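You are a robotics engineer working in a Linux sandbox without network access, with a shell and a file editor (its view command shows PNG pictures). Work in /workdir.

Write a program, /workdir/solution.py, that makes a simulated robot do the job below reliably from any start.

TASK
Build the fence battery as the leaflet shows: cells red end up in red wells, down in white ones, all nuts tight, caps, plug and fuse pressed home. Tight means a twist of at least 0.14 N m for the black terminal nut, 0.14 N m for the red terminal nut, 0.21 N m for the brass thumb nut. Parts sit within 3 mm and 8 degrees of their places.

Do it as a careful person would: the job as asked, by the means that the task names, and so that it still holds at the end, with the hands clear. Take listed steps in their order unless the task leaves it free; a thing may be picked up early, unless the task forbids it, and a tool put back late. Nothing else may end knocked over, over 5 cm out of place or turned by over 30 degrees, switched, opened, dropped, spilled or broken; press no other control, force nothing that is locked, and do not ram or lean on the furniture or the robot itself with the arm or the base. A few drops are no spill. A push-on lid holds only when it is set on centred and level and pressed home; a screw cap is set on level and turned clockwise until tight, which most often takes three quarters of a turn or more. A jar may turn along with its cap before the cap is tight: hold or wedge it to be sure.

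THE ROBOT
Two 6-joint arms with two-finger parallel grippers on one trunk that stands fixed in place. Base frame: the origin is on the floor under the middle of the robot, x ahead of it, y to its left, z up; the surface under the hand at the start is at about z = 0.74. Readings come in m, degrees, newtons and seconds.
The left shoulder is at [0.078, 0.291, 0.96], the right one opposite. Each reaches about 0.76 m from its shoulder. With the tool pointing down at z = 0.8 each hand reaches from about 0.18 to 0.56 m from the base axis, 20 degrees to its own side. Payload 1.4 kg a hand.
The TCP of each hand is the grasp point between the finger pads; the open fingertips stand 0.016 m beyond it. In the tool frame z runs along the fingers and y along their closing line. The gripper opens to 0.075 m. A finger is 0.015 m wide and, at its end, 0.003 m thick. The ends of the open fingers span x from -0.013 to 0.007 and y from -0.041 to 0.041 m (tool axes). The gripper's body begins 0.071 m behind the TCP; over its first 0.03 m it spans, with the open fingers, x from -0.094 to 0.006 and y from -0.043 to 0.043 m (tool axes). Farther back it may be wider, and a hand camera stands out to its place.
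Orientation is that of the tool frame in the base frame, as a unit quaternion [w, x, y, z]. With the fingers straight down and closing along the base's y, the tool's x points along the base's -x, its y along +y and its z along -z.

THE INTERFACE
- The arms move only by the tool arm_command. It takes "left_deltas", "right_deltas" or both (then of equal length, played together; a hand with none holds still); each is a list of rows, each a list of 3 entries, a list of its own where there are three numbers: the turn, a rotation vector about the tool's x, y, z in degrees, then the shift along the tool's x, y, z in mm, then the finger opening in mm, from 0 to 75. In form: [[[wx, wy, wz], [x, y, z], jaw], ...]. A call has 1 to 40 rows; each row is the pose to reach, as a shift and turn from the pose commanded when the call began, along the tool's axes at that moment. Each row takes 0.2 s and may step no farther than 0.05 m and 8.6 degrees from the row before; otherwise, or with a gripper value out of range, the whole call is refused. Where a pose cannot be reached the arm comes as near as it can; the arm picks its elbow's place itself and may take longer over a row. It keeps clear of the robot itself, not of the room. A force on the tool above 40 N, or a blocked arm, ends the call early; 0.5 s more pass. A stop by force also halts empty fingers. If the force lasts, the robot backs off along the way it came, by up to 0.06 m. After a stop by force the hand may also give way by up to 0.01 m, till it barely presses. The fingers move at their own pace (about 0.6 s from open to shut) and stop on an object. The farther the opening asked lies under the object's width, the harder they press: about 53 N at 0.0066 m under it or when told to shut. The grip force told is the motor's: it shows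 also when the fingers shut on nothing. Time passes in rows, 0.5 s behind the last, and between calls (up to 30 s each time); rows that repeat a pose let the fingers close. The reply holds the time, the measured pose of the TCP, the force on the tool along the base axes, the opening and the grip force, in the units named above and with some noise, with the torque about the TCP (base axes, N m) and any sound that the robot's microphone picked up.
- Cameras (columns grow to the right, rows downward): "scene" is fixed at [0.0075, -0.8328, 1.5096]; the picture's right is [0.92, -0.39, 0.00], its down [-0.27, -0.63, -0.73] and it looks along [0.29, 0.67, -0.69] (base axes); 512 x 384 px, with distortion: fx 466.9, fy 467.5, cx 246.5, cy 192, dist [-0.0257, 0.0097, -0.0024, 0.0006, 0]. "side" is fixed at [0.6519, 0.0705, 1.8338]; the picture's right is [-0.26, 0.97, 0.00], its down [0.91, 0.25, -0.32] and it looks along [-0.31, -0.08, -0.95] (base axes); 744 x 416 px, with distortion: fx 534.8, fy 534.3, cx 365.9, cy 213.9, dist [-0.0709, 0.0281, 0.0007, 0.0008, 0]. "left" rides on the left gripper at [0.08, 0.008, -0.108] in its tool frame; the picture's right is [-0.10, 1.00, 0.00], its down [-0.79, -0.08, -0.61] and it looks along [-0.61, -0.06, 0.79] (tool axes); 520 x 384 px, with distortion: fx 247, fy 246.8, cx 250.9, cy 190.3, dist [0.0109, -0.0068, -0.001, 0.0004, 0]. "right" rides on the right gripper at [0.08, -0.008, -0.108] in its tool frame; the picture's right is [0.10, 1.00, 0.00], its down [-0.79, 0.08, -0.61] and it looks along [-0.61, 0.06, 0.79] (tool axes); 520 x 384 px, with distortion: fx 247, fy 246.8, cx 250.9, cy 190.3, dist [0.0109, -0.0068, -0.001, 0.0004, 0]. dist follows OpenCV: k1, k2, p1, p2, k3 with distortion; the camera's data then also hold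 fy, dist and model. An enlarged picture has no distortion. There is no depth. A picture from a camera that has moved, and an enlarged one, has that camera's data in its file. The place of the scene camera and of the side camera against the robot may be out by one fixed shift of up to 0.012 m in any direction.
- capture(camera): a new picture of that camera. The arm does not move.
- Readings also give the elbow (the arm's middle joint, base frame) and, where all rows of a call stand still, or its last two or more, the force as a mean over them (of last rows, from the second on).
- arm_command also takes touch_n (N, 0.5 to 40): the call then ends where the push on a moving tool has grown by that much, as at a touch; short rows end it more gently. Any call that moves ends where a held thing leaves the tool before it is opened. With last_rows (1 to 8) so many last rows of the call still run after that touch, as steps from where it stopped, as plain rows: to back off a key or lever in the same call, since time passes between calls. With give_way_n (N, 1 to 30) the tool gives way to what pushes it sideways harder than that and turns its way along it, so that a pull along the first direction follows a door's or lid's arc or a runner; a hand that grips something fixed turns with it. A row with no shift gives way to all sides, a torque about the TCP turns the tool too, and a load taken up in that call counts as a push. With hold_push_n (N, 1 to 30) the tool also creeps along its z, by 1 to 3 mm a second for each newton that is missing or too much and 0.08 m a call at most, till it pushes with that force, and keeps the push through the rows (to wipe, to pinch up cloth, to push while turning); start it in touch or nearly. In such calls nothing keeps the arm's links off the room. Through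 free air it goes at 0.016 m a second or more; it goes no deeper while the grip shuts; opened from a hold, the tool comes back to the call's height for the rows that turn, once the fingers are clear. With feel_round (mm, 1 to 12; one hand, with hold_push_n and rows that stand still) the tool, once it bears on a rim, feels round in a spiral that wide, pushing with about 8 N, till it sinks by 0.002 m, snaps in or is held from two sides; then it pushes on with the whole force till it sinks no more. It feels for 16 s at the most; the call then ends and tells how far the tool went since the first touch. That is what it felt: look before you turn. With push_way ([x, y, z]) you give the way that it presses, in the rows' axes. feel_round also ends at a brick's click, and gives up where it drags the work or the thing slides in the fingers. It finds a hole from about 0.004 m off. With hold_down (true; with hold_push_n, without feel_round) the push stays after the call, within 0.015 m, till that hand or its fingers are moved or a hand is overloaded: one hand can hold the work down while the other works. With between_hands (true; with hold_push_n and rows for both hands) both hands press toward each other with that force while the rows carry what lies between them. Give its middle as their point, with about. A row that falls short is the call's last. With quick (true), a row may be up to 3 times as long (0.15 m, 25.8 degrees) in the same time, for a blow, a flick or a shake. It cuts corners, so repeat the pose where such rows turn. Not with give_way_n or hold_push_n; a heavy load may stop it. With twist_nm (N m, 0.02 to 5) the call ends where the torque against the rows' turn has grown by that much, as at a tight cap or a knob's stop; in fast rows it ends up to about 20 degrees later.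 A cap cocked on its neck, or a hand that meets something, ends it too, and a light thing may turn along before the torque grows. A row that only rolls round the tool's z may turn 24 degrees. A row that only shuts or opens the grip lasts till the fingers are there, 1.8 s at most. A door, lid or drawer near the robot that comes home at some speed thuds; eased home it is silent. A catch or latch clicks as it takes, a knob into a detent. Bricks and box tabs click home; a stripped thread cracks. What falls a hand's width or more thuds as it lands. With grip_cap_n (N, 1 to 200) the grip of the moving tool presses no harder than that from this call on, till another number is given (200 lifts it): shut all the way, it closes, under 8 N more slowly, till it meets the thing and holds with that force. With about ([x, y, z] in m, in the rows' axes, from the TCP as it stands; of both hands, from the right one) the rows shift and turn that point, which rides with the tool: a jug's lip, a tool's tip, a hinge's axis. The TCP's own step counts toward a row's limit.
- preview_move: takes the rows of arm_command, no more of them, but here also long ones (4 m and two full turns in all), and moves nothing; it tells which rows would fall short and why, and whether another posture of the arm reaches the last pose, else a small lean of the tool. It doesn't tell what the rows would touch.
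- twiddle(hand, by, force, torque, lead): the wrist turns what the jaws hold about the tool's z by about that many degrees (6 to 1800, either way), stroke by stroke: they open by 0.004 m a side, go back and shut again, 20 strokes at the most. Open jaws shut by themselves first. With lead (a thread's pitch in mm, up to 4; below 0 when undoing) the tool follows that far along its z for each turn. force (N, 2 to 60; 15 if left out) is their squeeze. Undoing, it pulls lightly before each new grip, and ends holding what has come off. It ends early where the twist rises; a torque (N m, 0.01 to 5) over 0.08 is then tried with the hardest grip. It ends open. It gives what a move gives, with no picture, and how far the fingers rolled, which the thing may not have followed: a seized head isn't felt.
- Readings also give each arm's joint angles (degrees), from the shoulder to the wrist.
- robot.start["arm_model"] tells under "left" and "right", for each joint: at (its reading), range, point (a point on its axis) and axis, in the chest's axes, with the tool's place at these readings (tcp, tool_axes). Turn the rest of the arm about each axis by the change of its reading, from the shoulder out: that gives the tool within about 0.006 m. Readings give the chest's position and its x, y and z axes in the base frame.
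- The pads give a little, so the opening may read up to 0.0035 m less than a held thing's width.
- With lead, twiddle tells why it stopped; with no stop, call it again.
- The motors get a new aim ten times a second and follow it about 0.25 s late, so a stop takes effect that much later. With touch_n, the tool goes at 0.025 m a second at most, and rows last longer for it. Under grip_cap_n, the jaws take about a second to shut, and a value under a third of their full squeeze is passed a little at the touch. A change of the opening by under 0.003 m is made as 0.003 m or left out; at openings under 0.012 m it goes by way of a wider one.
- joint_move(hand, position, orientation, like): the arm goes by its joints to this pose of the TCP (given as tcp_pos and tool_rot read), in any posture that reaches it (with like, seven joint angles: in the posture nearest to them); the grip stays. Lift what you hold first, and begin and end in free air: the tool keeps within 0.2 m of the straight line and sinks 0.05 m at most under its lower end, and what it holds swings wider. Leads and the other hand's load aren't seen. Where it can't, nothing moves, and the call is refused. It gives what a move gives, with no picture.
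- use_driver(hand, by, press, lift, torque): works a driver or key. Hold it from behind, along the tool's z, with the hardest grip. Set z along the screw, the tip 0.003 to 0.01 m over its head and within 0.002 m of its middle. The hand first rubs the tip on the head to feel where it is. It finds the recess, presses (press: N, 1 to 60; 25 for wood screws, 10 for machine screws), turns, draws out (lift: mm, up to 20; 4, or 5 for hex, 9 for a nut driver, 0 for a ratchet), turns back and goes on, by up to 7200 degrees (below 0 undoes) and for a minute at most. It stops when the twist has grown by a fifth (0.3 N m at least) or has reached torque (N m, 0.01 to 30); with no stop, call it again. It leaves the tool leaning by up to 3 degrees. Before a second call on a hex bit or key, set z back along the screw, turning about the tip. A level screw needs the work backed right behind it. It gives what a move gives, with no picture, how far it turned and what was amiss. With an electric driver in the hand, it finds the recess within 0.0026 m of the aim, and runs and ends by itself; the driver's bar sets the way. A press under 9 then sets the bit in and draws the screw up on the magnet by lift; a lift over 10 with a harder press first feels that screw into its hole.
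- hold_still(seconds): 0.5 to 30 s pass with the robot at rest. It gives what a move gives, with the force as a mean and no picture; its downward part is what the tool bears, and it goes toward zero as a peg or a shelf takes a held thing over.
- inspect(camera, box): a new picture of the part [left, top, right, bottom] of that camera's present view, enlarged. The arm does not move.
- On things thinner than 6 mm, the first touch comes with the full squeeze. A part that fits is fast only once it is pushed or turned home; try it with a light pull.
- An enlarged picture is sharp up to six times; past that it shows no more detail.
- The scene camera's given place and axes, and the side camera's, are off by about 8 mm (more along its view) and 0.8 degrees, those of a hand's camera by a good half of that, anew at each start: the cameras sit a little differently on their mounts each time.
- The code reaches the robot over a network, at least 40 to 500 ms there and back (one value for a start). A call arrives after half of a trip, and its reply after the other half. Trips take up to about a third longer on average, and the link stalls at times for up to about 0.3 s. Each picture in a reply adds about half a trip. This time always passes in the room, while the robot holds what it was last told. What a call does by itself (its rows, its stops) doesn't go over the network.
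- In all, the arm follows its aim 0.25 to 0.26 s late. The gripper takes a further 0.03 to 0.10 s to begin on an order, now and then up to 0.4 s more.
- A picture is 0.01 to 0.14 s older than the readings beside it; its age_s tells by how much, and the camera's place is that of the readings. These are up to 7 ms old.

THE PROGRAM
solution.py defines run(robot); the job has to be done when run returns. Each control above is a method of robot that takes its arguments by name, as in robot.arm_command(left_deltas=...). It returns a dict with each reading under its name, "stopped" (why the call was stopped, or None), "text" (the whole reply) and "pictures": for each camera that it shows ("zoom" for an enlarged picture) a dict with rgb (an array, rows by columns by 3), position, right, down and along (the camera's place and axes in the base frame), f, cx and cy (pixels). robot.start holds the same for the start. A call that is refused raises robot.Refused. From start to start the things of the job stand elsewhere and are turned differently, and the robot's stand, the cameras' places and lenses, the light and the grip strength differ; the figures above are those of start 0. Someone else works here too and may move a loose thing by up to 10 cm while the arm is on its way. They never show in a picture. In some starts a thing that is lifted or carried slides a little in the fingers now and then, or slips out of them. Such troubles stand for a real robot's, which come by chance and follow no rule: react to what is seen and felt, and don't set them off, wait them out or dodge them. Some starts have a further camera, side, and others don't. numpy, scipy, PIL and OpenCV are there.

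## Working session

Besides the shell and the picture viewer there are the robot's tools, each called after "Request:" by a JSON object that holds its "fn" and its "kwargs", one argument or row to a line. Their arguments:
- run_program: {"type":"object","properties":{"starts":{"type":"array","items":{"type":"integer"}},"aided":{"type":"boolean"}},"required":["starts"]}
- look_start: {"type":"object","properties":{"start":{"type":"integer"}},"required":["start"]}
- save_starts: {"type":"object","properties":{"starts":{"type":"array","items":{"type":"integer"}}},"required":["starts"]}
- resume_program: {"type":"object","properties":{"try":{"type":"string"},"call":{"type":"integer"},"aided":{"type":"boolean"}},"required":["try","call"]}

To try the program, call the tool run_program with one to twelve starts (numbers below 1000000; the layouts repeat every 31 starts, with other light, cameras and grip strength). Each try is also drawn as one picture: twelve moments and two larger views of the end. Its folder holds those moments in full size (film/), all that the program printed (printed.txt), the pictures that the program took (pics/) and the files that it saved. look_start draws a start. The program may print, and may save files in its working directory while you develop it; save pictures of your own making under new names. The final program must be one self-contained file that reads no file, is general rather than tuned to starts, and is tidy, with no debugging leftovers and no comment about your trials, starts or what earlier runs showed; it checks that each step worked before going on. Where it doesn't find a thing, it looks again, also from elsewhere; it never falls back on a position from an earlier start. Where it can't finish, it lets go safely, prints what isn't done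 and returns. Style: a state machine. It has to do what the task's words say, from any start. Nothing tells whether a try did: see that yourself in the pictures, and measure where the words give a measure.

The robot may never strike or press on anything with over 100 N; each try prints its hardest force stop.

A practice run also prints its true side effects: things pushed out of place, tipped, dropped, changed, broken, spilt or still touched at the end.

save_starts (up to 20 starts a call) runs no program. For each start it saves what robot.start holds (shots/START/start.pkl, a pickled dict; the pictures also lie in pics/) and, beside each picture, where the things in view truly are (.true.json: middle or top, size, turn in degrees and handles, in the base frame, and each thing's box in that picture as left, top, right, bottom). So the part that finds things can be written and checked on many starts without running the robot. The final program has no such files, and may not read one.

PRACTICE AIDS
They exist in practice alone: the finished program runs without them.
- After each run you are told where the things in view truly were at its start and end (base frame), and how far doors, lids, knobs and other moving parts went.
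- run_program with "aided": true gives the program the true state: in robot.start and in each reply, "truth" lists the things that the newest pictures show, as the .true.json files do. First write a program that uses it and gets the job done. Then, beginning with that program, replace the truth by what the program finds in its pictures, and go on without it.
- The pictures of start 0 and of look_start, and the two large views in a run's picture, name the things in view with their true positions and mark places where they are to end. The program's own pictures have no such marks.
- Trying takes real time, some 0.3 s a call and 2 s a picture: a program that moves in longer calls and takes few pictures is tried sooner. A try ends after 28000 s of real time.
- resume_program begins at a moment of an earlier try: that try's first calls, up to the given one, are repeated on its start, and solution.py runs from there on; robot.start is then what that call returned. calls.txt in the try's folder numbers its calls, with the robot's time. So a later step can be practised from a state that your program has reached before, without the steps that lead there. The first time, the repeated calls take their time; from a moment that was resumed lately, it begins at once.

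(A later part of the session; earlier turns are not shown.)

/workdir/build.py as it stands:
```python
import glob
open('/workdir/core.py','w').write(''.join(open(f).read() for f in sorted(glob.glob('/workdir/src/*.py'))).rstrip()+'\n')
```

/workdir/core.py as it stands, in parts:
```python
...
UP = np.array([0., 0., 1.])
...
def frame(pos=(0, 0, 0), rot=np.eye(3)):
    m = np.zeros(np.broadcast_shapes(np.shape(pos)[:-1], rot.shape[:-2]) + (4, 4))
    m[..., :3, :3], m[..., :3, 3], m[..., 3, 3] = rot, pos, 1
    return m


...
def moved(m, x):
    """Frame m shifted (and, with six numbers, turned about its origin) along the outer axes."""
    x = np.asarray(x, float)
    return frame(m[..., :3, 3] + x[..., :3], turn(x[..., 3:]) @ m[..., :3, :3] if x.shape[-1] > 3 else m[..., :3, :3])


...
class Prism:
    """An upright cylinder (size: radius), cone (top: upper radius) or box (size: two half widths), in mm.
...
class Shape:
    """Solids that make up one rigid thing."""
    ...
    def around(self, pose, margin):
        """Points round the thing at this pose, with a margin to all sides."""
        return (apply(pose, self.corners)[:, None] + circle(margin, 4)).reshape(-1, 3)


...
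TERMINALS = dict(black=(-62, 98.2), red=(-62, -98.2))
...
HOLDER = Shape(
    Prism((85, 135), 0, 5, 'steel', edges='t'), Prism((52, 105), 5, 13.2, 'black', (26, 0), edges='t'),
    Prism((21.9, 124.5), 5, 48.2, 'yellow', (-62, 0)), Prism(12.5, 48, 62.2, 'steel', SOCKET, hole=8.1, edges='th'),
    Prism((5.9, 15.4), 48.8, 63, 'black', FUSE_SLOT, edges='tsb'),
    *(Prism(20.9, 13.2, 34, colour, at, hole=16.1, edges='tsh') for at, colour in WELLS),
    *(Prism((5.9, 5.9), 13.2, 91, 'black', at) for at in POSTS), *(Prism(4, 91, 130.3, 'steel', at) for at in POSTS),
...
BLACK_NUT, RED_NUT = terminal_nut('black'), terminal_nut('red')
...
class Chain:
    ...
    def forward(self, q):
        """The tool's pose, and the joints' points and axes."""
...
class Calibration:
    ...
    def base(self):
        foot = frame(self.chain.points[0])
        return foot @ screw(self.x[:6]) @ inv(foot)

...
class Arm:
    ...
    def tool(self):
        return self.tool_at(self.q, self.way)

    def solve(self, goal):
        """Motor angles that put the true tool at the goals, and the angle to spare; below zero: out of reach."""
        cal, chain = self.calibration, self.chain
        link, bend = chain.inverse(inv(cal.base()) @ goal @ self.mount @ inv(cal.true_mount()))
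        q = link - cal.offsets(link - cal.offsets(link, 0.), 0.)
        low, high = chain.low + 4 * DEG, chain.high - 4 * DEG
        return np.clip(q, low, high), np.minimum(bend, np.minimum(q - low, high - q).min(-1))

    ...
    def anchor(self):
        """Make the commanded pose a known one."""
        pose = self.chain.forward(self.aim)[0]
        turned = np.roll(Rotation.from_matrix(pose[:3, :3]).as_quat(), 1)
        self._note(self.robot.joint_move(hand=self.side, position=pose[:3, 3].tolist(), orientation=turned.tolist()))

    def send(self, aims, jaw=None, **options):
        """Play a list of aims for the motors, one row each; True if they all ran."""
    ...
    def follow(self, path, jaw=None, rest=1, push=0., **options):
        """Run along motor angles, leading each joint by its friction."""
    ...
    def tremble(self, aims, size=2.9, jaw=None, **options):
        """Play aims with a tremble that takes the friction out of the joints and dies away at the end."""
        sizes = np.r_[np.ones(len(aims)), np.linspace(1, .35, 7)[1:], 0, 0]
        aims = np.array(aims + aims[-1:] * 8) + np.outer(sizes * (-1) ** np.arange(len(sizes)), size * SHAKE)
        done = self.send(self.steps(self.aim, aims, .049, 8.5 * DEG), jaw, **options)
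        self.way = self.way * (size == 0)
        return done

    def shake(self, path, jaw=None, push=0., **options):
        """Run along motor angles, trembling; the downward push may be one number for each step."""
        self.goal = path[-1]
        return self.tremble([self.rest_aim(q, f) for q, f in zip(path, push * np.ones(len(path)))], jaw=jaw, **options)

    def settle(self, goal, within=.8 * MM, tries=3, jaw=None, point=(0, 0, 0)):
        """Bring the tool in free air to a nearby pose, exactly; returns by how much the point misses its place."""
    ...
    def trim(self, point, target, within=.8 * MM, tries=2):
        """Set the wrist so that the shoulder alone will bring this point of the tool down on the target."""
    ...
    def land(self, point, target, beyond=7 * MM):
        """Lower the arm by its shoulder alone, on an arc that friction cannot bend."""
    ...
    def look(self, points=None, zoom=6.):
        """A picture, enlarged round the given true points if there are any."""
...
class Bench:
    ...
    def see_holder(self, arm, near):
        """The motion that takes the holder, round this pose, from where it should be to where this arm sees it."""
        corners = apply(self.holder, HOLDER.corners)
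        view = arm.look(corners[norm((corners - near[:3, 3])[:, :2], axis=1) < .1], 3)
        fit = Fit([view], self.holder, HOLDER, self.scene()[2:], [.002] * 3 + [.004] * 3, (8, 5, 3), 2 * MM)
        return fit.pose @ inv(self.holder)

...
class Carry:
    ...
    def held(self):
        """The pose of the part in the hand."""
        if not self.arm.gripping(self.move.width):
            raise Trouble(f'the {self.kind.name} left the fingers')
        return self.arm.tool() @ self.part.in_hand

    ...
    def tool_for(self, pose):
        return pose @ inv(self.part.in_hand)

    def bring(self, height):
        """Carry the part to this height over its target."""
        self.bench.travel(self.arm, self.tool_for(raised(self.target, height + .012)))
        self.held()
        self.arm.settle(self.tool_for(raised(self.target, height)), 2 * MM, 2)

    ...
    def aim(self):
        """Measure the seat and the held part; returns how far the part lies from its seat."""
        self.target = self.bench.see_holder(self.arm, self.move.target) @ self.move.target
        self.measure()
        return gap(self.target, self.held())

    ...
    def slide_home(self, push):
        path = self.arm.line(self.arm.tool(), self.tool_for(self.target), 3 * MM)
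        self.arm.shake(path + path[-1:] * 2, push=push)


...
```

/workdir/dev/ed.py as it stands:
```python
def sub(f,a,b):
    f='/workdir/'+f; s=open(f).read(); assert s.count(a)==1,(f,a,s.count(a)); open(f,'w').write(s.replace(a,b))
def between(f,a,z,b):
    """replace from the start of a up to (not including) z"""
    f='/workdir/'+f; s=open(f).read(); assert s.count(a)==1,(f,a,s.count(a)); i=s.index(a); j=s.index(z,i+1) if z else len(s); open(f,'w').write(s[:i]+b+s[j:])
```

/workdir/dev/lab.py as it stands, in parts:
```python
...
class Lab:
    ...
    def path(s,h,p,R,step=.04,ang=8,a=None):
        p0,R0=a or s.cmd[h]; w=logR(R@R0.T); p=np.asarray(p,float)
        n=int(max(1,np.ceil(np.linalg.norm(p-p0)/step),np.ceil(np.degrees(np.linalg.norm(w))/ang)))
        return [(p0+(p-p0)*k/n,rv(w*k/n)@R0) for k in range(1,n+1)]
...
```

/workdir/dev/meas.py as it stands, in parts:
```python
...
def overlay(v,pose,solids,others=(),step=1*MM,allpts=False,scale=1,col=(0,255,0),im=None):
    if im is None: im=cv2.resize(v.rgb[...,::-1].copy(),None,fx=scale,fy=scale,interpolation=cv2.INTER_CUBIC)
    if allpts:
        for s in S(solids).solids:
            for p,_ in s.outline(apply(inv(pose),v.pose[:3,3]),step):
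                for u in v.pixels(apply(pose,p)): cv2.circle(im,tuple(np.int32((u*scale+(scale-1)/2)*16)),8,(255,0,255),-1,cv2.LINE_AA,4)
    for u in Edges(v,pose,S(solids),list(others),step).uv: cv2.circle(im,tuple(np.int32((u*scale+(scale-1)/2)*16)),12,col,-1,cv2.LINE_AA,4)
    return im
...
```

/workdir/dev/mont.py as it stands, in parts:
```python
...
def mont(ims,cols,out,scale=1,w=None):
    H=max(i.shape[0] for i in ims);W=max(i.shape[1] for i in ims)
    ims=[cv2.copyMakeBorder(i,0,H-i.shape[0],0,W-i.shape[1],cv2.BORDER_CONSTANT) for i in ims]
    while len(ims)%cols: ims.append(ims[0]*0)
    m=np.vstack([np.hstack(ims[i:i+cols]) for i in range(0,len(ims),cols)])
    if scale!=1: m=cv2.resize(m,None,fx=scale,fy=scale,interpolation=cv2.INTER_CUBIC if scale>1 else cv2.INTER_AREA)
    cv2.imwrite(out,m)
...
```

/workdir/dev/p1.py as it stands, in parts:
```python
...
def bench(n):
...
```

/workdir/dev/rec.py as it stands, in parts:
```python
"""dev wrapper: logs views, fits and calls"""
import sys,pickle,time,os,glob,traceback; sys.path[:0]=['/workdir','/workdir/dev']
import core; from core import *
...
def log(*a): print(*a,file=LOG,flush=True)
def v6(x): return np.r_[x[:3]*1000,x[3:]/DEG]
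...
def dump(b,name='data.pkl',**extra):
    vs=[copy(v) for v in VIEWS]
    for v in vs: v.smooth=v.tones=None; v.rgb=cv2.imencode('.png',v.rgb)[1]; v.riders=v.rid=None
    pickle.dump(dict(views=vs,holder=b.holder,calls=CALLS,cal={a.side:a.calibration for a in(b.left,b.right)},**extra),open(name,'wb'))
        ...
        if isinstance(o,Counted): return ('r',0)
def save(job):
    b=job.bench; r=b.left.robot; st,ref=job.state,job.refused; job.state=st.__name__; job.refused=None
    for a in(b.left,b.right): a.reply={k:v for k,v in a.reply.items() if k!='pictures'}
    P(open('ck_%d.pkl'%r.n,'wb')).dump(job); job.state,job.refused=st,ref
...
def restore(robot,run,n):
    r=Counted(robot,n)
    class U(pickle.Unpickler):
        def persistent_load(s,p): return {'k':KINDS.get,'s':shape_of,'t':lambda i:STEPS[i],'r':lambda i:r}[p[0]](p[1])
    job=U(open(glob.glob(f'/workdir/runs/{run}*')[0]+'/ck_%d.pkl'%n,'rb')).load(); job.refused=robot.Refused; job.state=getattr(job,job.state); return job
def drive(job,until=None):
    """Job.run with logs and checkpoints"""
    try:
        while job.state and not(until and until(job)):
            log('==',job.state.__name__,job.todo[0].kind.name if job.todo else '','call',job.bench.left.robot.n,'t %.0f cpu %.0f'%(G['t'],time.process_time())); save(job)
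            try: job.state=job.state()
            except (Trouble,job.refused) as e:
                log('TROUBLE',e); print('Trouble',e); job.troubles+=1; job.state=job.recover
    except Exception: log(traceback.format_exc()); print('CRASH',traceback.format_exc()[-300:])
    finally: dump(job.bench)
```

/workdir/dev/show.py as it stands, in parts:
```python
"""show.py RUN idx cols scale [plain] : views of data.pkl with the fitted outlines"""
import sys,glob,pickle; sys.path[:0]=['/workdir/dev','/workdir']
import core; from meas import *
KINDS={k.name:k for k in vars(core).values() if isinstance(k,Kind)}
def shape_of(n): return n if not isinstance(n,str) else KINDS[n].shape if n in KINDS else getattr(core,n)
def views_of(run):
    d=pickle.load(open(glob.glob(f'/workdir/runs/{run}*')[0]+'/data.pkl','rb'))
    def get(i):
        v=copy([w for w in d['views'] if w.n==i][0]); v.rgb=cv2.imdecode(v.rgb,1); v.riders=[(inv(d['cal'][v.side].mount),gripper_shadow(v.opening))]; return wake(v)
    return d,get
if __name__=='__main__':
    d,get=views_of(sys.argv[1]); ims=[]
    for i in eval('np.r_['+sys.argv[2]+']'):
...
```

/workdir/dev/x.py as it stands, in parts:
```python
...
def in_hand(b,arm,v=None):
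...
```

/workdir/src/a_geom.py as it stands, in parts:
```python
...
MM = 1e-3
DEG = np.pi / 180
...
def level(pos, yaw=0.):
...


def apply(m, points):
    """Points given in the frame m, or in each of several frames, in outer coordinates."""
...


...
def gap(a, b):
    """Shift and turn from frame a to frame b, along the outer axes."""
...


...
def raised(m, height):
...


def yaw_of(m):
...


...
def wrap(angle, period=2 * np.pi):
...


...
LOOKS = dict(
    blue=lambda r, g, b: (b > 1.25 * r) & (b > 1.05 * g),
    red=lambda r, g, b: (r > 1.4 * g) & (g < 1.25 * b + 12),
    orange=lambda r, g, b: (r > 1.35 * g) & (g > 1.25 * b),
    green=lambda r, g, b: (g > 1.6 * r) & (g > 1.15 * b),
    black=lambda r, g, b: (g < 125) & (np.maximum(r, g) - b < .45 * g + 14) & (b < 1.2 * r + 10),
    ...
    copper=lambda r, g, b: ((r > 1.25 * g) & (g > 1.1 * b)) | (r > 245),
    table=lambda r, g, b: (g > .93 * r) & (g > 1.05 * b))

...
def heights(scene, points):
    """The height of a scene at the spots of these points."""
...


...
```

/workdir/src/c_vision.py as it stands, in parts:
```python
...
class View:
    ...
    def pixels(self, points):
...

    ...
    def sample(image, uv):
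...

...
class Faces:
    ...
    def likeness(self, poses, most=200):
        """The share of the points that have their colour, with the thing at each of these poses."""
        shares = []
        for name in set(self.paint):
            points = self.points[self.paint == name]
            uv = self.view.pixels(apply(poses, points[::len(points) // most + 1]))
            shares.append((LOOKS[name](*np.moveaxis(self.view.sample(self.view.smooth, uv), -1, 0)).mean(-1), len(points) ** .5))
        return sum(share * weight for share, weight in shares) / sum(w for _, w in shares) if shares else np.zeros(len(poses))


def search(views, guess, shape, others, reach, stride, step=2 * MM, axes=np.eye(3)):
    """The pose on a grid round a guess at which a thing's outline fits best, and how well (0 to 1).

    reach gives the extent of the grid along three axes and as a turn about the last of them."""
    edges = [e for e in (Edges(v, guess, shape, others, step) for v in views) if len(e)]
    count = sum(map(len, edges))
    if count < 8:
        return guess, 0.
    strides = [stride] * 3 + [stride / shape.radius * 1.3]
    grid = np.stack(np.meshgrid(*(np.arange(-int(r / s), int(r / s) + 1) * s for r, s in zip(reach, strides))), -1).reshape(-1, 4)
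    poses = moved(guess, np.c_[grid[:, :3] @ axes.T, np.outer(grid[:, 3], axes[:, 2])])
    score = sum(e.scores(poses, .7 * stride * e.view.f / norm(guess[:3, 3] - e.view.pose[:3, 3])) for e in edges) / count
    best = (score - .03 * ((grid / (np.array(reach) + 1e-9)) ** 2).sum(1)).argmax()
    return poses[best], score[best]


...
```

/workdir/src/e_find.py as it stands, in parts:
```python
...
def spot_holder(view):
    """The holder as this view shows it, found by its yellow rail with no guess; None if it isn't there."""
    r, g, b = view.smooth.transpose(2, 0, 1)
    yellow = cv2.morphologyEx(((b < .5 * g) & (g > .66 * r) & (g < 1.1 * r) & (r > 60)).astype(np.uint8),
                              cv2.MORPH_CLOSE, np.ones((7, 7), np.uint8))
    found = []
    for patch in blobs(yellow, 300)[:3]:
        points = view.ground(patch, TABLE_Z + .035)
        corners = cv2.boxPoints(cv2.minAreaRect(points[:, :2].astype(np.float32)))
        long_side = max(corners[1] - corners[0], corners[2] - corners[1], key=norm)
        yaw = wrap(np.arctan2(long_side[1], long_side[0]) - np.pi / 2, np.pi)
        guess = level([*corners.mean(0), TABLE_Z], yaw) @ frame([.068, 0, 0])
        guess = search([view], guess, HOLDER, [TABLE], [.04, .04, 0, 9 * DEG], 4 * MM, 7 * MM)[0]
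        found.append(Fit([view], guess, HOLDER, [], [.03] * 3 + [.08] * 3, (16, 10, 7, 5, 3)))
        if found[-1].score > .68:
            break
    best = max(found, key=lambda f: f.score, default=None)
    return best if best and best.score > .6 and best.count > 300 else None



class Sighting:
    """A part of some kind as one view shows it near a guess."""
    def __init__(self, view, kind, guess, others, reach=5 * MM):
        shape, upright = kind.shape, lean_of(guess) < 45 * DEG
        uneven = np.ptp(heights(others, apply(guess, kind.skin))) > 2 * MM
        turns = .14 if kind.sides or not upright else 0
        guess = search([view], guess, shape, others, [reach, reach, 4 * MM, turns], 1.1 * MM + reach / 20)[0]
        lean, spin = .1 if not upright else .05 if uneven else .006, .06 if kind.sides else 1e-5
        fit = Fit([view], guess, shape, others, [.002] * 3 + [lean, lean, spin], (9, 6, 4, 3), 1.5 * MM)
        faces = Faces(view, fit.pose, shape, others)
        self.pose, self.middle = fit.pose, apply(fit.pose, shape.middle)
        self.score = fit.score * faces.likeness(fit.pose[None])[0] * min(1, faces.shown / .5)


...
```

```bash
cd /workdir && mkdir -p bak && cp -r src bak/018; cat runs/018_start0/log.txt; cat runs/018_start3/log.txt; tail -3 runs/018_start3/calls.txt
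```

```text
== prepare cell, red end up call 0 t 0 cpu 0
  fingers left 0.67 [-4.4  0.3  4.6  0.1 -0.  -0.1]
  fingers right 0.61 [-2.5  4.4  6.8 -0.   0.2 -0.2]
  learn 6 right score 0.72 n 964 [-0.  -0.   2.7  4.1 -2.8 -0. ]
== survey cell, red end up call 22 t 31 cpu 2
  learn 7 right score 0.66 n 1026 [-0.9 -2.2  0.1 -0.1 -0.  -0.1]
  learn 9 right score 0.72 n 930 [-3.8  1.9 -2.2 -0.1 -0.1 -0.1]
  learn 10 right score 0.71 n 943 [ 0.8 -0.7  1.1  0.3 -0.4 -0.4]
  learn 11 right score 0.62 n 970 [ 0.7 -1.  -1.3 -0.  -0.  -0.1]
  learn 12 right score 0.69 n 1022 [ 0.4  0.2  0.6 -0.2 -0.  -0.1]
  learn 13 right score 0.65 n 1028 [ 0.3  0.7  0.6 -0.1 -0.1 -0.1]
  learn 14 right score 0.68 n 1052 [ 0.7 -0.2 -0.2 -0.1 -0.1 -0. ]
  learn 15 right score 0.70 n 897 [ 0.4 -0.7  0.2  0.   0.1 -0.1]
  part link plate (array([   2.9, -241.7,    9.1]), 'lean 0')
  part link plate (array([ -12.9, -456.4,    2.5]), 'lean 8')
  part brass thumb nut (array([ -75.1, -272.1,    5.9]), 'lean 3')
  part brass thumb nut (array([ -89.9, -194.5,    8.9]), 'lean 0')
  part guard (array([ 104.1, -295. ,   16.3]), 'lean 0')
  part white cap (array([ -70.4, -338.3,   11.3]), 'lean 1')
  part white cap (array([ -72.7, -382.4,   11.5]), 'lean 0')
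  locate cpu 18.4
  learn 29 left score 0.73 n 874 [ 2.3 -6.5 -4.4  2.7  0.3  0.1]
  learn 30 left score 0.69 n 1022 [ 3.3  1.2 -2.7  1.   0.3  0.5]
  learn 31 left score 0.73 n 981 [ 3.   4.1 -1.5  0.  -0.1  0.3]
  learn 32 left score 0.72 n 1021 [ 0.6  0.5  0.5  0.  -0.  -0. ]
  learn 33 left score 0.67 n 964 [ 0.4  0.1 -1.6  0.   0.1  0.3]
  learn 34 left score 0.75 n 994 [ 1.  -0.5 -1.3  0.  -0.5 -0.1]
  learn 35 left score 0.71 n 1065 [ 1.8  0.5 -0.4  0.  -0.2  0. ]
  learn 36 left score 0.68 n 1035 [ 0.9  0.2 -0.5  0.   0.   0.1]
  learn 37 left score 0.70 n 863 [-0.9  0.2 -0.4  0.1 -0.3  0.1]
  part cell, red end up (array([ 84.8, 201.2,   8.4]), 'lean 3')
  part cell, red end up (array([ 84.4, 265.9,   6.5]), 'lean 3')
  part cell, red end up (array([ 22.5, 195.4,  12. ]), 'lean 4')
  part cell, red end up (array([ 82.8, 387.5,  10.1]), 'lean 5')
  part cell, red end down (array([ 19.3, 259.5,   7.4]), 'lean 2')
  part cell, red end down (array([ 13.3, 323. ,   9.1]), 'lean 1')
  part cell, red end down (array([ 13.4, 385.9,   5.8]), 'lean 1')
  part cell, red end down (array([ 73.3, 195.3,  12.7]), 'lean 6')
  part red terminal nut (array([-74.9, 319.3,   7.7]), 'lean 0')
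  part black terminal nut (array([-144. ,  392.1,    6.7]), 'lean 0')
  part fuse (array([-71. , 257.7,   7.7]), 'lean 1')
  part plug (array([-183.9,  142.3,   11.1]), 'lean 93')
  locate cpu 26.1
== choose cell, red end up call 111 t 169 cpu 52
== approach cell, red end up call 111 t 169 cpu 52
  plan cell, red end up left final cost 0.5 tilt 7 open 52 rel 46 head -10>10 sweep 0 hold 51.7
  sight 51 0.13 (fit 0.30) [-2.7  1.7  0.9 -0.5  0.2  0. ]
TROUBLE the cell, red end up is not where it was seen
== recover cell, red end up call 113 t 199 cpu 52
== prepare red terminal nut call 0 t 0 cpu 0
  fingers left 0.67 [ 6.5  0.6 -3.8 -0.2 -0.1 -0.1]
  fingers right 0.73 [ 0.2 -6.3 -7.5  0.1  0.1 -0. ]
  learn 6 right score 0.75 n 556 [ 0.   0.  -4.3 -1.7  3.  -0. ]
== survey red terminal nut call 22 t 33 cpu 2
  learn 7 right score 0.77 n 1025 [ 0.9 -2.7 -1.2 -0.  -0.2 -0.2]
  learn 8 right score 0.72 n 944 [ 0.8  0.7  1.9  0.5  0.1 -0.2]
  learn 9 right score 0.77 n 858 [-2.8  2.2 -0.4 -0.2 -0.5  0.2]
  learn 10 right score 0.73 n 923 [ 0.2 -0.2  0.3 -0.  -0.1 -0.2]
  learn 11 right score 0.73 n 1016 [ 1.  -1.7 -2.4 -0.   0.  -0. ]
  learn 12 right score 0.77 n 1030 [ 1.2 -0.6  0.4 -0.3 -0.  -0.4]
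  learn 13 right score 0.77 n 964 [ 1.   1.3  0.6 -0.2 -0.  -0.2]
  learn 14 right score 0.74 n 1030 [-0.6  0.3 -0.5  0.  -0.2  0.2]
  learn 15 right score 0.78 n 872 [-0.1 -0.2  0.2 -0.1  0.  -0.1]
  part link plate (array([  49. , -357.4,    9. ]), 'lean 0')
  part link plate (array([  47.5, -237.6,    7.9]), 'lean 0')
  part brass thumb nut (array([ -33.7, -265.1,   10.3]), 'lean 2')
  part brass thumb nut (array([ -33. , -202.5,    9.5]), 'lean 0')
  part guard (array([ 143.9, -299.3,   15.6]), 'lean 0')
  part white cap (array([ -32.7, -362.7,   10. ]), 'lean 0')
  part white cap (array([  -9.8, -446.2,    1.5]), 'lean 0')
  locate cpu 30.6
  learn 29 left score 0.79 n 838 [-0.6 16.3 -6.3  0.7  4.8  2.2]
  learn 30 left score 0.77 n 1019 [-0.   2.6 -3.7 -0.4 -0.8 -0.1]
  learn 31 left score 0.79 n 1022 [1.5 2.8 0.1 0.  0.3 0.4]
  learn 32 left score 0.77 n 1037 [ 0.3  0.6 -0.6  0.  -0.1  0.1]
  learn 33 left score 0.74 n 973 [ 1.1  0.  -1.6 -0.1  0.5  0.3]
  learn 34 left score 0.75 n 985 [ 0.3 -0.  -0.7  0.1 -0.4 -0.1]
  learn 35 left score 0.81 n 1025 [ 0.9  1.   0.4  0.1 -0.3  0.1]
  learn 36 left score 0.73 n 969 [ 0.7 -0.4 -0.3 -0.1  0.   0.1]
  learn 37 left score 0.78 n 888 [ 0.5  0.6  0.3  0.1 -0.   0.2]
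  part cell, red end up (array([154.7, 214.8,   4.7]), 'lean 4')
  part cell, red end up (array([149.9, 273.8,   6.4]), 'lean 3')
  part cell, red end up (array([148.3, 397.1,   9.7]), 'lean 4')
  part cell, red end up (array([141.6, 332.5,  10.4]), 'lean 3')
  part cell, red end down (array([ 84.1, 212. ,   5.6]), 'lean 3')
  part cell, red end down (array([ 81.1, 270.4,   6. ]), 'lean 2')
  part cell, red end down (array([ 80.9, 395.4,   8.2]), 'lean 1')
  part cell, red end down (array([ 80.8, 334.3,   8.2]), 'lean 1')
  part red terminal nut (array([ -6.7, 333.9,   7.4]), 'lean 1')
  part black terminal nut (array([-38.7, 405.7,   8.4]), 'lean 0')
  part fuse (array([ -5.5, 270.4,   8.8]), 'lean 1')
  part plug (array([ -6.3, 209.1,   7.7]), 'lean 1')
  locate cpu 9.7
== choose red terminal nut call 111 t 195 cpu 47
== approach red terminal nut call 111 t 195 cpu 47
  plan red terminal nut left final cost 1.3 tilt 45 open 47 rel 41 head -0>8 sweep 110 hold 10.6
  sight 51 0.53 (fit 0.58) [-0.1  0.4  0.6 -0.1 -2.  -0. ]
== grasp red terminal nut call 113 t 209 cpu 47
  glide [-1.6  0.6 -1.2 -0.   0.3  0. ] F [ 0.4  0.5 -0.2]
  sight 52 0.51 (fit 0.52) [-1.2  0.3  1.5 -0.2 -2.6 -0. ]
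  shut 25.8 59N [ 0.1  0.2  0.1  0.  -0.   0. ]
  glide [-1.2 -0.2 -1.1 -0.1  0.3 -0. ] F [ 0.3  0.1 -1.1]
  inhand 53 0.44 n85 [-2.4 -0.7  3.2 -0.1 -0.1  0.1] y -0.7 open 25.8
118 221.6 s arm_command
119 225.0 s arm_command
120 225.4 s inspect
```

```bash
cd /workdir && python3 dev/show.py 018_start0 39:45,51,7,8 3 1
```

```text
(no output)
```

View /workdir/v/a.png

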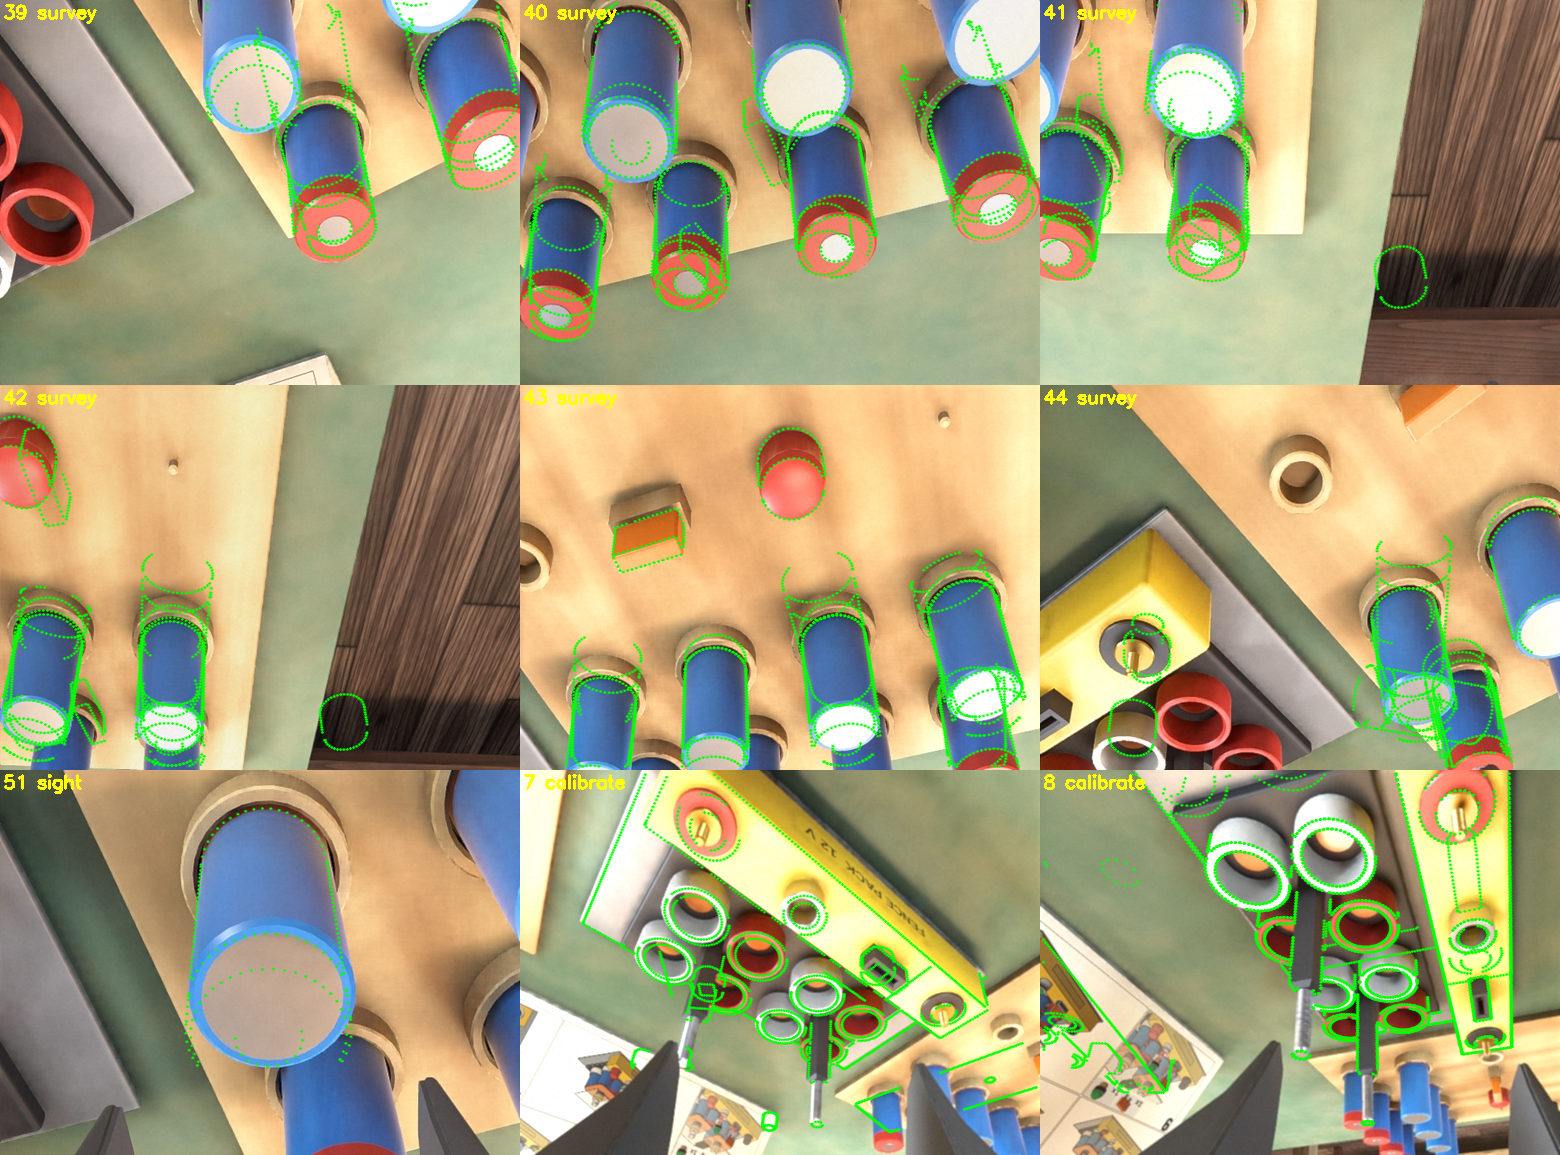

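```bash
cd /workdir && python3 - <<'EOF'
import sys; sys.path[:0]=['/workdir/dev']
from ed import *
sub('src/a_geom.py',"    table=lambda","    steel=lambda r, g, b: (r < 1.35 * b + 10) & (b < 1.2 * r + 5),\n    table=lambda")
between('src/c_vision.py',"        shares = []\n        for name in set(self.paint):","\n\ndef search",'''        product, total = np.ones(len(poses)), 0.
        for name in set(self.paint):
            points = self.points[self.paint == name]
            uv = self.view.pixels(apply(poses, points[::len(points) // most + 1]))
            share = LOOKS[name](*np.moveaxis(self.view.sample(self.view.smooth, uv), -1, 0)).mean(-1)
            product, total = product * (.03 + .97 * share) ** len(points) ** .5, total + len(points) ** .5
        return product ** (1 / total) if total else 0 * product
''')
sub('src/e_find.py',"uneven = np.ptp(heights(others, apply(guess, kind.skin))) > 2 * MM","uneven = np.ptp(heights(others, apply(guess, kind.skin * (1 if kind.sides else .7))).clip(0)) > 2 * MM")
sub('src/e_find.py',"else None\n\n\n\n","else None\n\n\n")
EOF
python3 build.py && cat > solution.py <<'EOF'
import sys; sys.path[:0]=['/workdir/dev']
from rec import *
def stroke(c,angle,push,twist=None,step=7*DEG):
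    arm=c.arm; nut=level(c.held()[:3,3]); start=arm.tool()
    n=int(np.ceil(abs(angle)/step)); poses=nut@level([0,0,0],-np.arange(1,n+1)/n*angle)@inv(nut)@start
    q,spare=arm.solve(poses); arm.goal=arm.q.copy()
    arm.follow(list(q),push=push,**({'twist_nm':twist} if twist else {}))
    log('  stroke',v6(gap(poses[-1],arm.tool())),'turned %.0f'%(-wrap(yaw_of(arm.tool())-yaw_of(start))/DEG),'T',np.array(arm.reply[arm.side+'_ft_torque'])*100,'F',arm.force,'spare %.0f'%(spare.min()/DEG))
    return start
def run(robot):
    job=restore(robot,'018_start3',120); c=job.carry; arm=c.arm; step=job.todo[0]
    try:
        c.bring(step.mouth+8*MM); c.aim()
        mouth, foot = raised(c.target, step.mouth), c.part.in_hand[:3, 3]
        arm.settle(c.tool_for(raised(mouth, 7 * MM)), 3 * MM, 2, point=foot)
        arm.trim(foot, mouth[:3, 3]); arm.land(foot, mouth[:3, 3]); c.aim()
        arm.shake([arm.solve(c.tool_for(raised(mouth, -3 * MM)))[0]] * 4, push=np.array([.5, 1.5, 2.5, 2.5])); c.aim()
        c.slide_home(2); c.aim()
        stroke(c,100*DEG,3,.12); c.aim()
    finally: dump(job.bench)
EOF
```

```text
(no output)
```

Request:
{"fn": "resume_program", "kwargs": {
  "try": "runs/018_start3",
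  "call": 120
}}

```text
start 3: the program crashed; ended at 226 s after 0 calls; force stops 0; side effects: pack knob red is still touched; picture: runs/019_start3/film.png
truly, at the start (base frame, m): cell holder middle [0.499, -0.034, 0.806], turned -91.0 degrees; lithium cell middle [0.646, 0.172, 0.784], turned -91.0 degrees; lithium cell middle [0.581, 0.173, 0.784], turned 89.0 degrees; lithium cell middle [0.647, 0.234, 0.784], turned -91.0 degrees; lithium cell middle [0.582, 0.235, 0.784], turned 89.0 degrees; lithium cell middle [0.649, 0.295, 0.784], turned -91.0 degrees; lithium cell middle [0.584, 0.297, 0.784], turned 89.0 degrees; lithium cell middle [0.65, 0.357, 0.784], turned -91.0 degrees; lithium cell middle [0.585, 0.359, 0.784], turned 89.0 degrees; copper link plate middle [0.543, -0.27, 0.757], turned -90.0 degrees; copper link plate middle [0.543, -0.39, 0.757], turned -90.0 degrees; clear terminal guard middle [0.638, -0.33, 0.769], turned -90.0 degrees; black terminal nut middle [0.469, 0.37, 0.759], turned -123.0 degrees; red terminal nut middle [0.499, 0.299, 0.759], turned -91.0 degrees; brass thumb nut middle [0.463, -0.234, 0.756], turned -90.0 degrees; white stud cap middle [0.464, -0.393, 0.758], turned 75.0 degrees
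truly, at the end (base frame, m): cell holder middle [0.499, -0.034, 0.806], turned -91.0 degrees; lithium cell middle [0.646, 0.172, 0.784], turned -91.0 degrees; lithium cell middle [0.581, 0.173, 0.784], turned 89.0 degrees; lithium cell middle [0.647, 0.233, 0.784], turned -91.0 degrees; lithium cell middle [0.582, 0.235, 0.784], turned 89.0 degrees; lithium cell middle [0.648, 0.295, 0.784], turned -91.0 degrees; lithium cell middle [0.583, 0.297, 0.784], turned 89.0 degrees; lithium cell middle [0.65, 0.357, 0.784], turned -91.0 degrees; lithium cell middle [0.585, 0.359, 0.784], turned 89.0 degrees; copper link plate middle [0.543, -0.27, 0.757], turned -90.0 degrees; copper link plate middle [0.543, -0.39, 0.757], turned -90.0 degrees; clear terminal guard middle [0.638, -0.33, 0.769], turned -90.0 degrees; black terminal nut middle [0.469, 0.37, 0.759], turned -123.0 degrees; red terminal nut middle [0.497, 0.299, 0.788], turned -91.0 degrees; brass thumb nut middle [0.463, -0.234, 0.756], turned -90.0 degrees; white stud cap middle [0.464, -0.393, 0.758], turned 75.0 degrees
Traceback (most recent call last):
  File "solution.py", line 11, in run
    job=restore(robot,'018_start3',120); c=job.carry; arm=c.arm; step=job.todo[0]
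  File "/workdir/dev/rec.py", line 96, in restore
    job=U(open(glob.glob(f'/workdir/runs/{run}*')[0]+'/ck_%d.pkl'%n,'rb')).load(); job.refused=robot.Refused; job.state=getattr(job,job.state); return job
          ~~~~^^^^^^^^^^^^^^^^^^^^^^^^^^^^^^^^^^^^^^^^^^^^^^^^^^^^^^^^^^^
FileNotFoundError: [Errno 2] No such file or directory: '/workdir/runs/018_start3/ck_120.pkl'
```

```bash
cd /workdir && python3 - <<'EOF'
import sys; sys.path[:0]=['/workdir/dev']
from ed import *
sub('dev/rec.py',"        while job.state and not(until and until(job)):","        while job.state:")
sub('dev/rec.py',"save(job)\n            try:","save(job)\n            if until and until(job): break\n            try:")
sub('solution.py',"job=restore(robot,'018_start3',120); c=job.carry;","job=restore(robot,'018_start3',113); drive(job,lambda j:j.state.__name__=='insert'); c=job.carry;")
EOF
```

```text
(no output)
```

Request:
{"fn": "resume_program", "kwargs": {
  "try": "runs/018_start3",
  "call": 113
}}

```text
start 3: the program ran to its end; ended at 269 s after 28 calls; force stops 0; side effects: pack knob red is still touched; picture: runs/020_start3/film.png
truly, at the start (base frame, m): cell holder middle [0.499, -0.034, 0.806], turned -91.0 degrees; lithium cell middle [0.646, 0.172, 0.784], turned -91.0 degrees; lithium cell middle [0.581, 0.173, 0.784], turned 89.0 degrees; lithium cell middle [0.647, 0.234, 0.784], turned -91.0 degrees; lithium cell middle [0.582, 0.235, 0.784], turned 89.0 degrees; lithium cell middle [0.649, 0.295, 0.784], turned -91.0 degrees; lithium cell middle [0.584, 0.297, 0.784], turned 89.0 degrees; lithium cell middle [0.65, 0.357, 0.784], turned -91.0 degrees; lithium cell middle [0.585, 0.359, 0.784], turned 89.0 degrees; copper link plate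 middle [0.543, -0.27, 0.757], turned -90.0 degrees; copper link plate middle [0.543, -0.39, 0.757], turned -90.0 degrees; clear terminal guard middle [0.638, -0.33, 0.769], turned -90.0 degrees; black terminal nut middle [0.469, 0.37, 0.759], turned -123.0 degrees; red terminal nut middle [0.499, 0.299, 0.759], turned -91.0 degrees; brass thumb nut middle [0.463, -0.234, 0.756], turned -90.0 degrees; white stud cap middle [0.464, -0.393, 0.758], turned 75.0 degrees
truly, at the end (base frame, m): cell holder middle [0.499, -0.034, 0.806], turned -91.0 degrees; lithium cell middle [0.646, 0.172, 0.784], turned -91.0 degrees; lithium cell middle [0.581, 0.173, 0.784], turned 89.0 degrees; lithium cell middle [0.647, 0.234, 0.784], turned -91.0 degrees; lithium cell middle [0.582, 0.235, 0.784], turned 89.0 degrees; lithium cell middle [0.648, 0.296, 0.784], turned -91.0 degrees; lithium cell middle [0.583, 0.297, 0.784], turned 89.0 degrees; lithium cell middle [0.65, 0.357, 0.784], turned -91.0 degrees; lithium cell middle [0.585, 0.359, 0.784], turned 89.0 degrees; copper link plate middle [0.543, -0.27, 0.757], turned -90.0 degrees; copper link plate middle [0.543, -0.39, 0.757], turned -90.0 degrees; clear terminal guard middle [0.638, -0.33, 0.769], turned -90.0 degrees; black terminal nut middle [0.469, 0.37, 0.759], turned -123.0 degrees; red terminal nut middle [0.439, -0.119, 0.819], turned 178.0 degrees; brass thumb nut middle [0.463, -0.234, 0.756], turned -90.0 degrees; white stud cap middle [0.464, -0.393, 0.758], turned 75.0 degrees
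```

```bash
cd /workdir && cat runs/020_start3/log.txt
```

```text
== grasp red terminal nut call 113 t 0 cpu 0
  glide [-0.6  0.9 -0.2  0.1 -0.   0.1] F [-1.4  0.2  0.4]
  sight 0 0.44 (fit 0.44) [ 1.  -0.2  0.9 -0.2 -2.7 -0. ]
  shut 25.8 59N [ 0.2  0.2  0.1  0.  -0.   0. ]
  glide [-1.1  0.7 -0.7  0.1  0.2  0.1] F [-0.4 -0.1 -0.3]
  inhand 1 0.49 n87 [-1.3 -0.1  1.3  0.  -0.  -0. ] y -0.1 open 25.8
== insert red terminal nut call 120 t 225 cpu 1
  holder 2 0.64 n768 [ 1.1  0.8  1.9  0.1 -0.   0.3]
  inhand 3 0.41 n86 [ 0.7 -0.5 -0.1  0.3  3.2 -0.3] y -0.6 open 25.8
  AIM [-3.2  2.1 13.5 -0.2  3.6 -0.2] F [ 2.4 -5.3  0.3]
  holder 4 0.66 n744 [-1.4 -0.4  1.   0.   0.1  0.1]
  inhand 5 0.47 n66 [-0.4 -0.4  2.6 -0.2  4.1  0.2] y -1.0 open 25.8
  AIM [ 3.9  3.4 11.6  0.7  4.5  0.5] F [-1.3  0.5  2.6]
  holder 6 0.65 n513 [-1.6 -0.9  0.9  0.   0.1  0. ]
  inhand 7 0.50 n69 [-1.3  0.4  1.9 -0.2 -0.5  0.2] y -0.6 open 25.8
  AIM [ 3.5  5.4 11.7  1.1 -0.2  0.4] F [-0.2  3.2  2.3]
  holder 8 0.65 n505 [-2.6 -1.8  0.4 -0.   0.1 -0.1]
  inhand 9 0.30 n51 [0. 0. 0. 0. 0. 0.] y -0.6 open 25.8
  AIM [ 3.8  3.6 11.6  0.9 -0.8  0.4] F [0.  2.5 1.6]
  stroke [ 0.2  0.3  0.4  1.  -0.3  0.9] turned 99 T [-5. -5.  5.] F [-2.6  2.1  3. ] spare 38
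  holder 10 0.54 n602 [-0.3 -0.   0.4 -0.3 -0.1  0. ]
  inhand 11 0.30 n52 [0. 0. 0. 0. 0. 0.] y -0.6 open 25.8
  AIM [  2.1   2.5  11.8   1.4  -0.8 -98.8] F [-2.6  2.1  3. ]
```

```bash
cd /workdir && python3 dev/show.py 020_start3 0:12 4 .75
```

```text
(no output)
```

View /workdir/v/a.png

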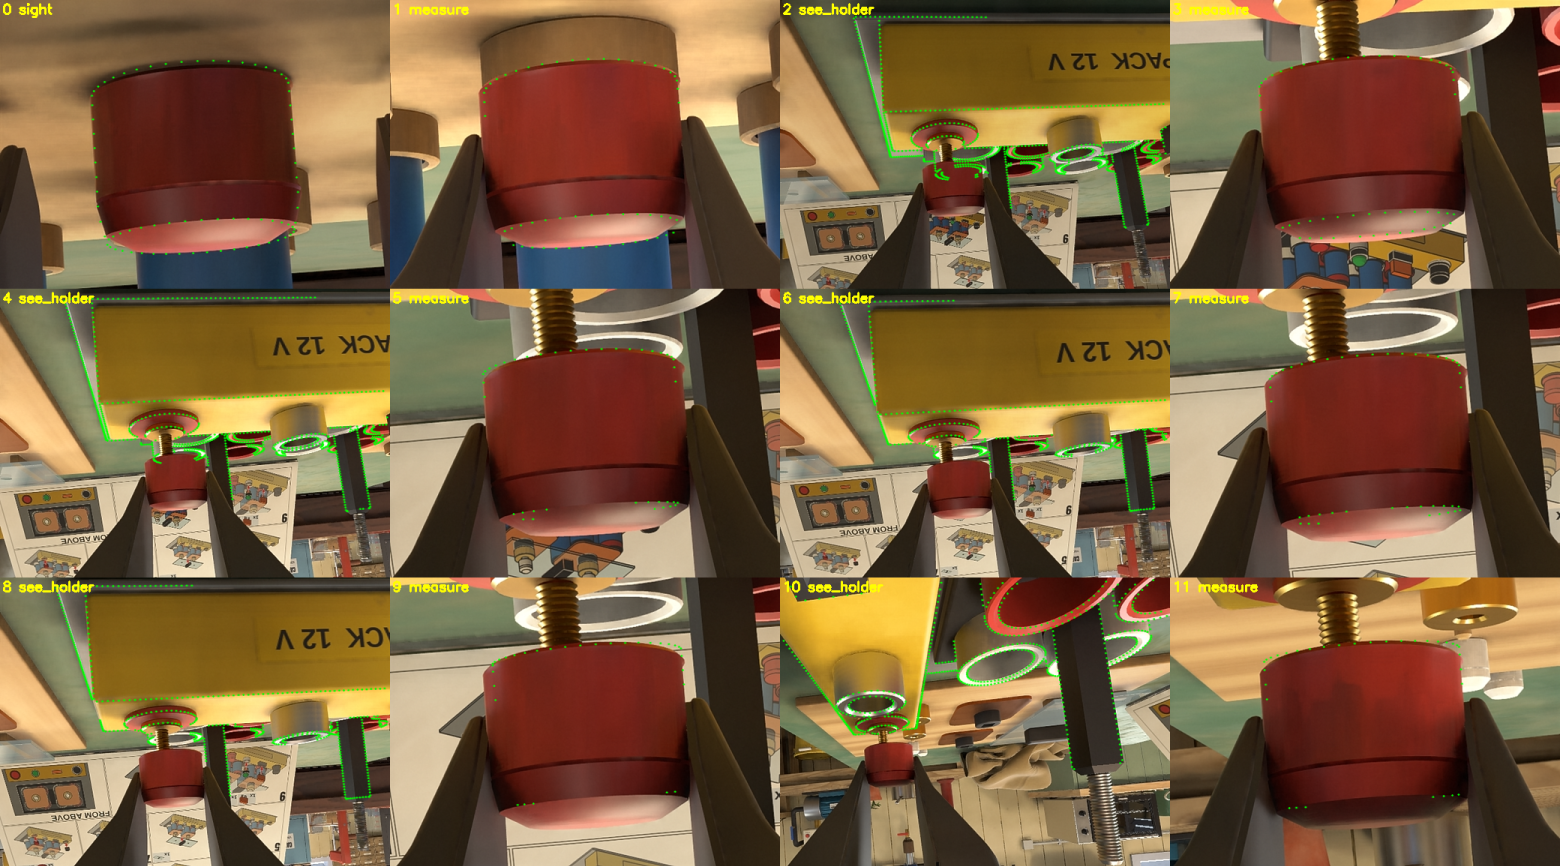

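```bash
cd /workdir && cat > /tmp/a.py <<'EOF'
import sys; sys.path[:0]=['/workdir/dev']
from show import *
d,get=views_of('020_start3'); ims=[]
for a,b in((2,3),(8,9),(10,11)):
    h=get(a).drawn[0][0]; v=get(b); S_=Shape(*HOLDER.solids[-3:],Prism(2.9,54,67.5,'brass',TERMINALS['red'],edges='tsb'))
    im=overlay(v,h,S_,allpts=True); im=overlay(v,v.drawn[0][0],RED_NUT.shape,allpts=True,im=im); ims.append(im)
    print((inv(h)@v.drawn[0][0])[:3,3]*1000)
mont(ims,3,'/workdir/v/a.png',1)
EOF
python3 /tmp/a.py
```

```text
[-65.07 -96.4   67.66]
[-59.02 -94.2   64.92]
[-59.23 -90.67  65.76]
```

View /workdir/v/a.png

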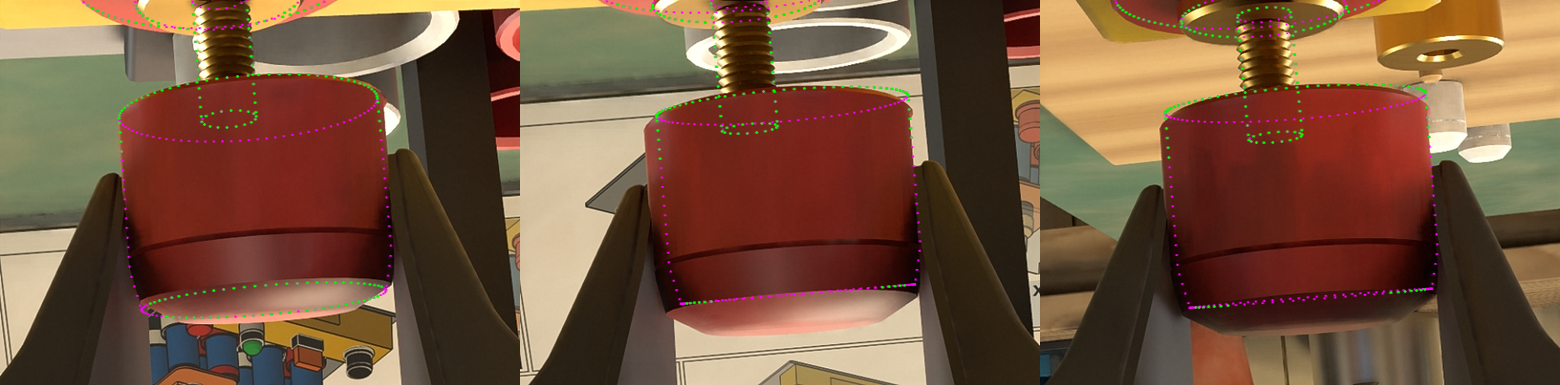

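```bash
cd /workdir && cat > dev/x.py <<'EOF'
from rec import *
def stroke(c,angle,push,twist=None,step=7*DEG):
    arm=c.arm; nut=level(c.held()[:3,3]); start=arm.tool()
    n=int(np.ceil(abs(angle)/step)); poses=nut@level([0,0,0],-np.arange(1,n+1)/n*angle)@inv(nut)@start
    q,spare=arm.solve(poses); arm.goal=arm.q.copy()
    arm.follow(list(q),push=push,**({'twist_nm':twist} if twist else {}))
    log('  stroke',v6(gap(poses[-1],arm.tool())),'turned %.0f'%(-wrap(yaw_of(arm.tool())-yaw_of(start))/DEG),'T',np.array(arm.reply[arm.side+'_ft_torque'])*100,'F',arm.force,'spare %.0f'%(spare.min()/DEG))
    return start
def rel(c,tag=''):
    c.target=c.bench.see_holder(c.arm,c.move.target)@c.move.target; c.arm.look(c.kind.shape.around(c.held(),.008)); g=gap(c.target,c.held()); log('  REL',tag,v6(g),'F',c.arm.force); return g
def feel(c,push,wide,rows=2):
    arm=c.arm; t=arm.tool(); way=arm.chain.forward(arm.aim)[0][:3,:3].T@(arm.calibration.base()[:3,:3].T@-UP); t0=arm.reply['time']
    arm.send([arm.aim]*rows,hold_push_n=push,feel_round=wide,push_way=way.tolist()); log('  feel',v6(gap(t,arm.tool())),'F',arm.force,'%.1fs'%(arm.reply['time']-t0))
    arm.aim=arm.q.copy(); arm.goal=arm.q.copy()
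EOF
cat > solution.py <<'EOF'
import sys; sys.path[:0]=['/workdir/dev']
from x import *
def run(robot):
    job=restore(robot,'020_start3',120); c=job.carry; arm=c.arm; step=job.todo[0]
    try:
        c.part.in_hand=inv(c.move.grip)@frame([0,0,0]); log(v6(gap(c.part.in_hand,job.part.in_hand)))
        c.bring(step.mouth+8*MM); rel(c)
        for off in((0,0),(3,0),(0,-3)):
            mouth, foot = moved(c.target, [off[0]*MM,off[1]*MM,step.mouth]), c.part.in_hand[:3, 3]
            arm.settle(c.tool_for(raised(mouth, 7 * MM)), 3 * MM, 2, point=foot); rel(c,'hover'); mouth=moved(c.target, [off[0]*MM,off[1]*MM,step.mouth])
            arm.trim(foot, mouth[:3, 3]); rel(c,'trim'); arm.land(foot, mouth[:3, 3]); rel(c,'land')
            feel(c,8,5); rel(c,'feel')
            t=arm.tool(); arm.send([arm.aim]*3); log('  still',v6(gap(t,arm.tool())),arm.force); t=arm.tool()
            arm.send([arm.aim-np.eye(6)[1]*3*DEG]*3); log('  J2',(arm.q-arm.aim)/DEG); arm.tremble([arm.aim]); log('  dither',(arm.q-arm.aim-0*arm.sag)/DEG,arm.sag/DEG); arm.goal=arm.q.copy(); arm.anchor()
    finally: dump(job.bench)
EOF
```

```text
(no output)
```

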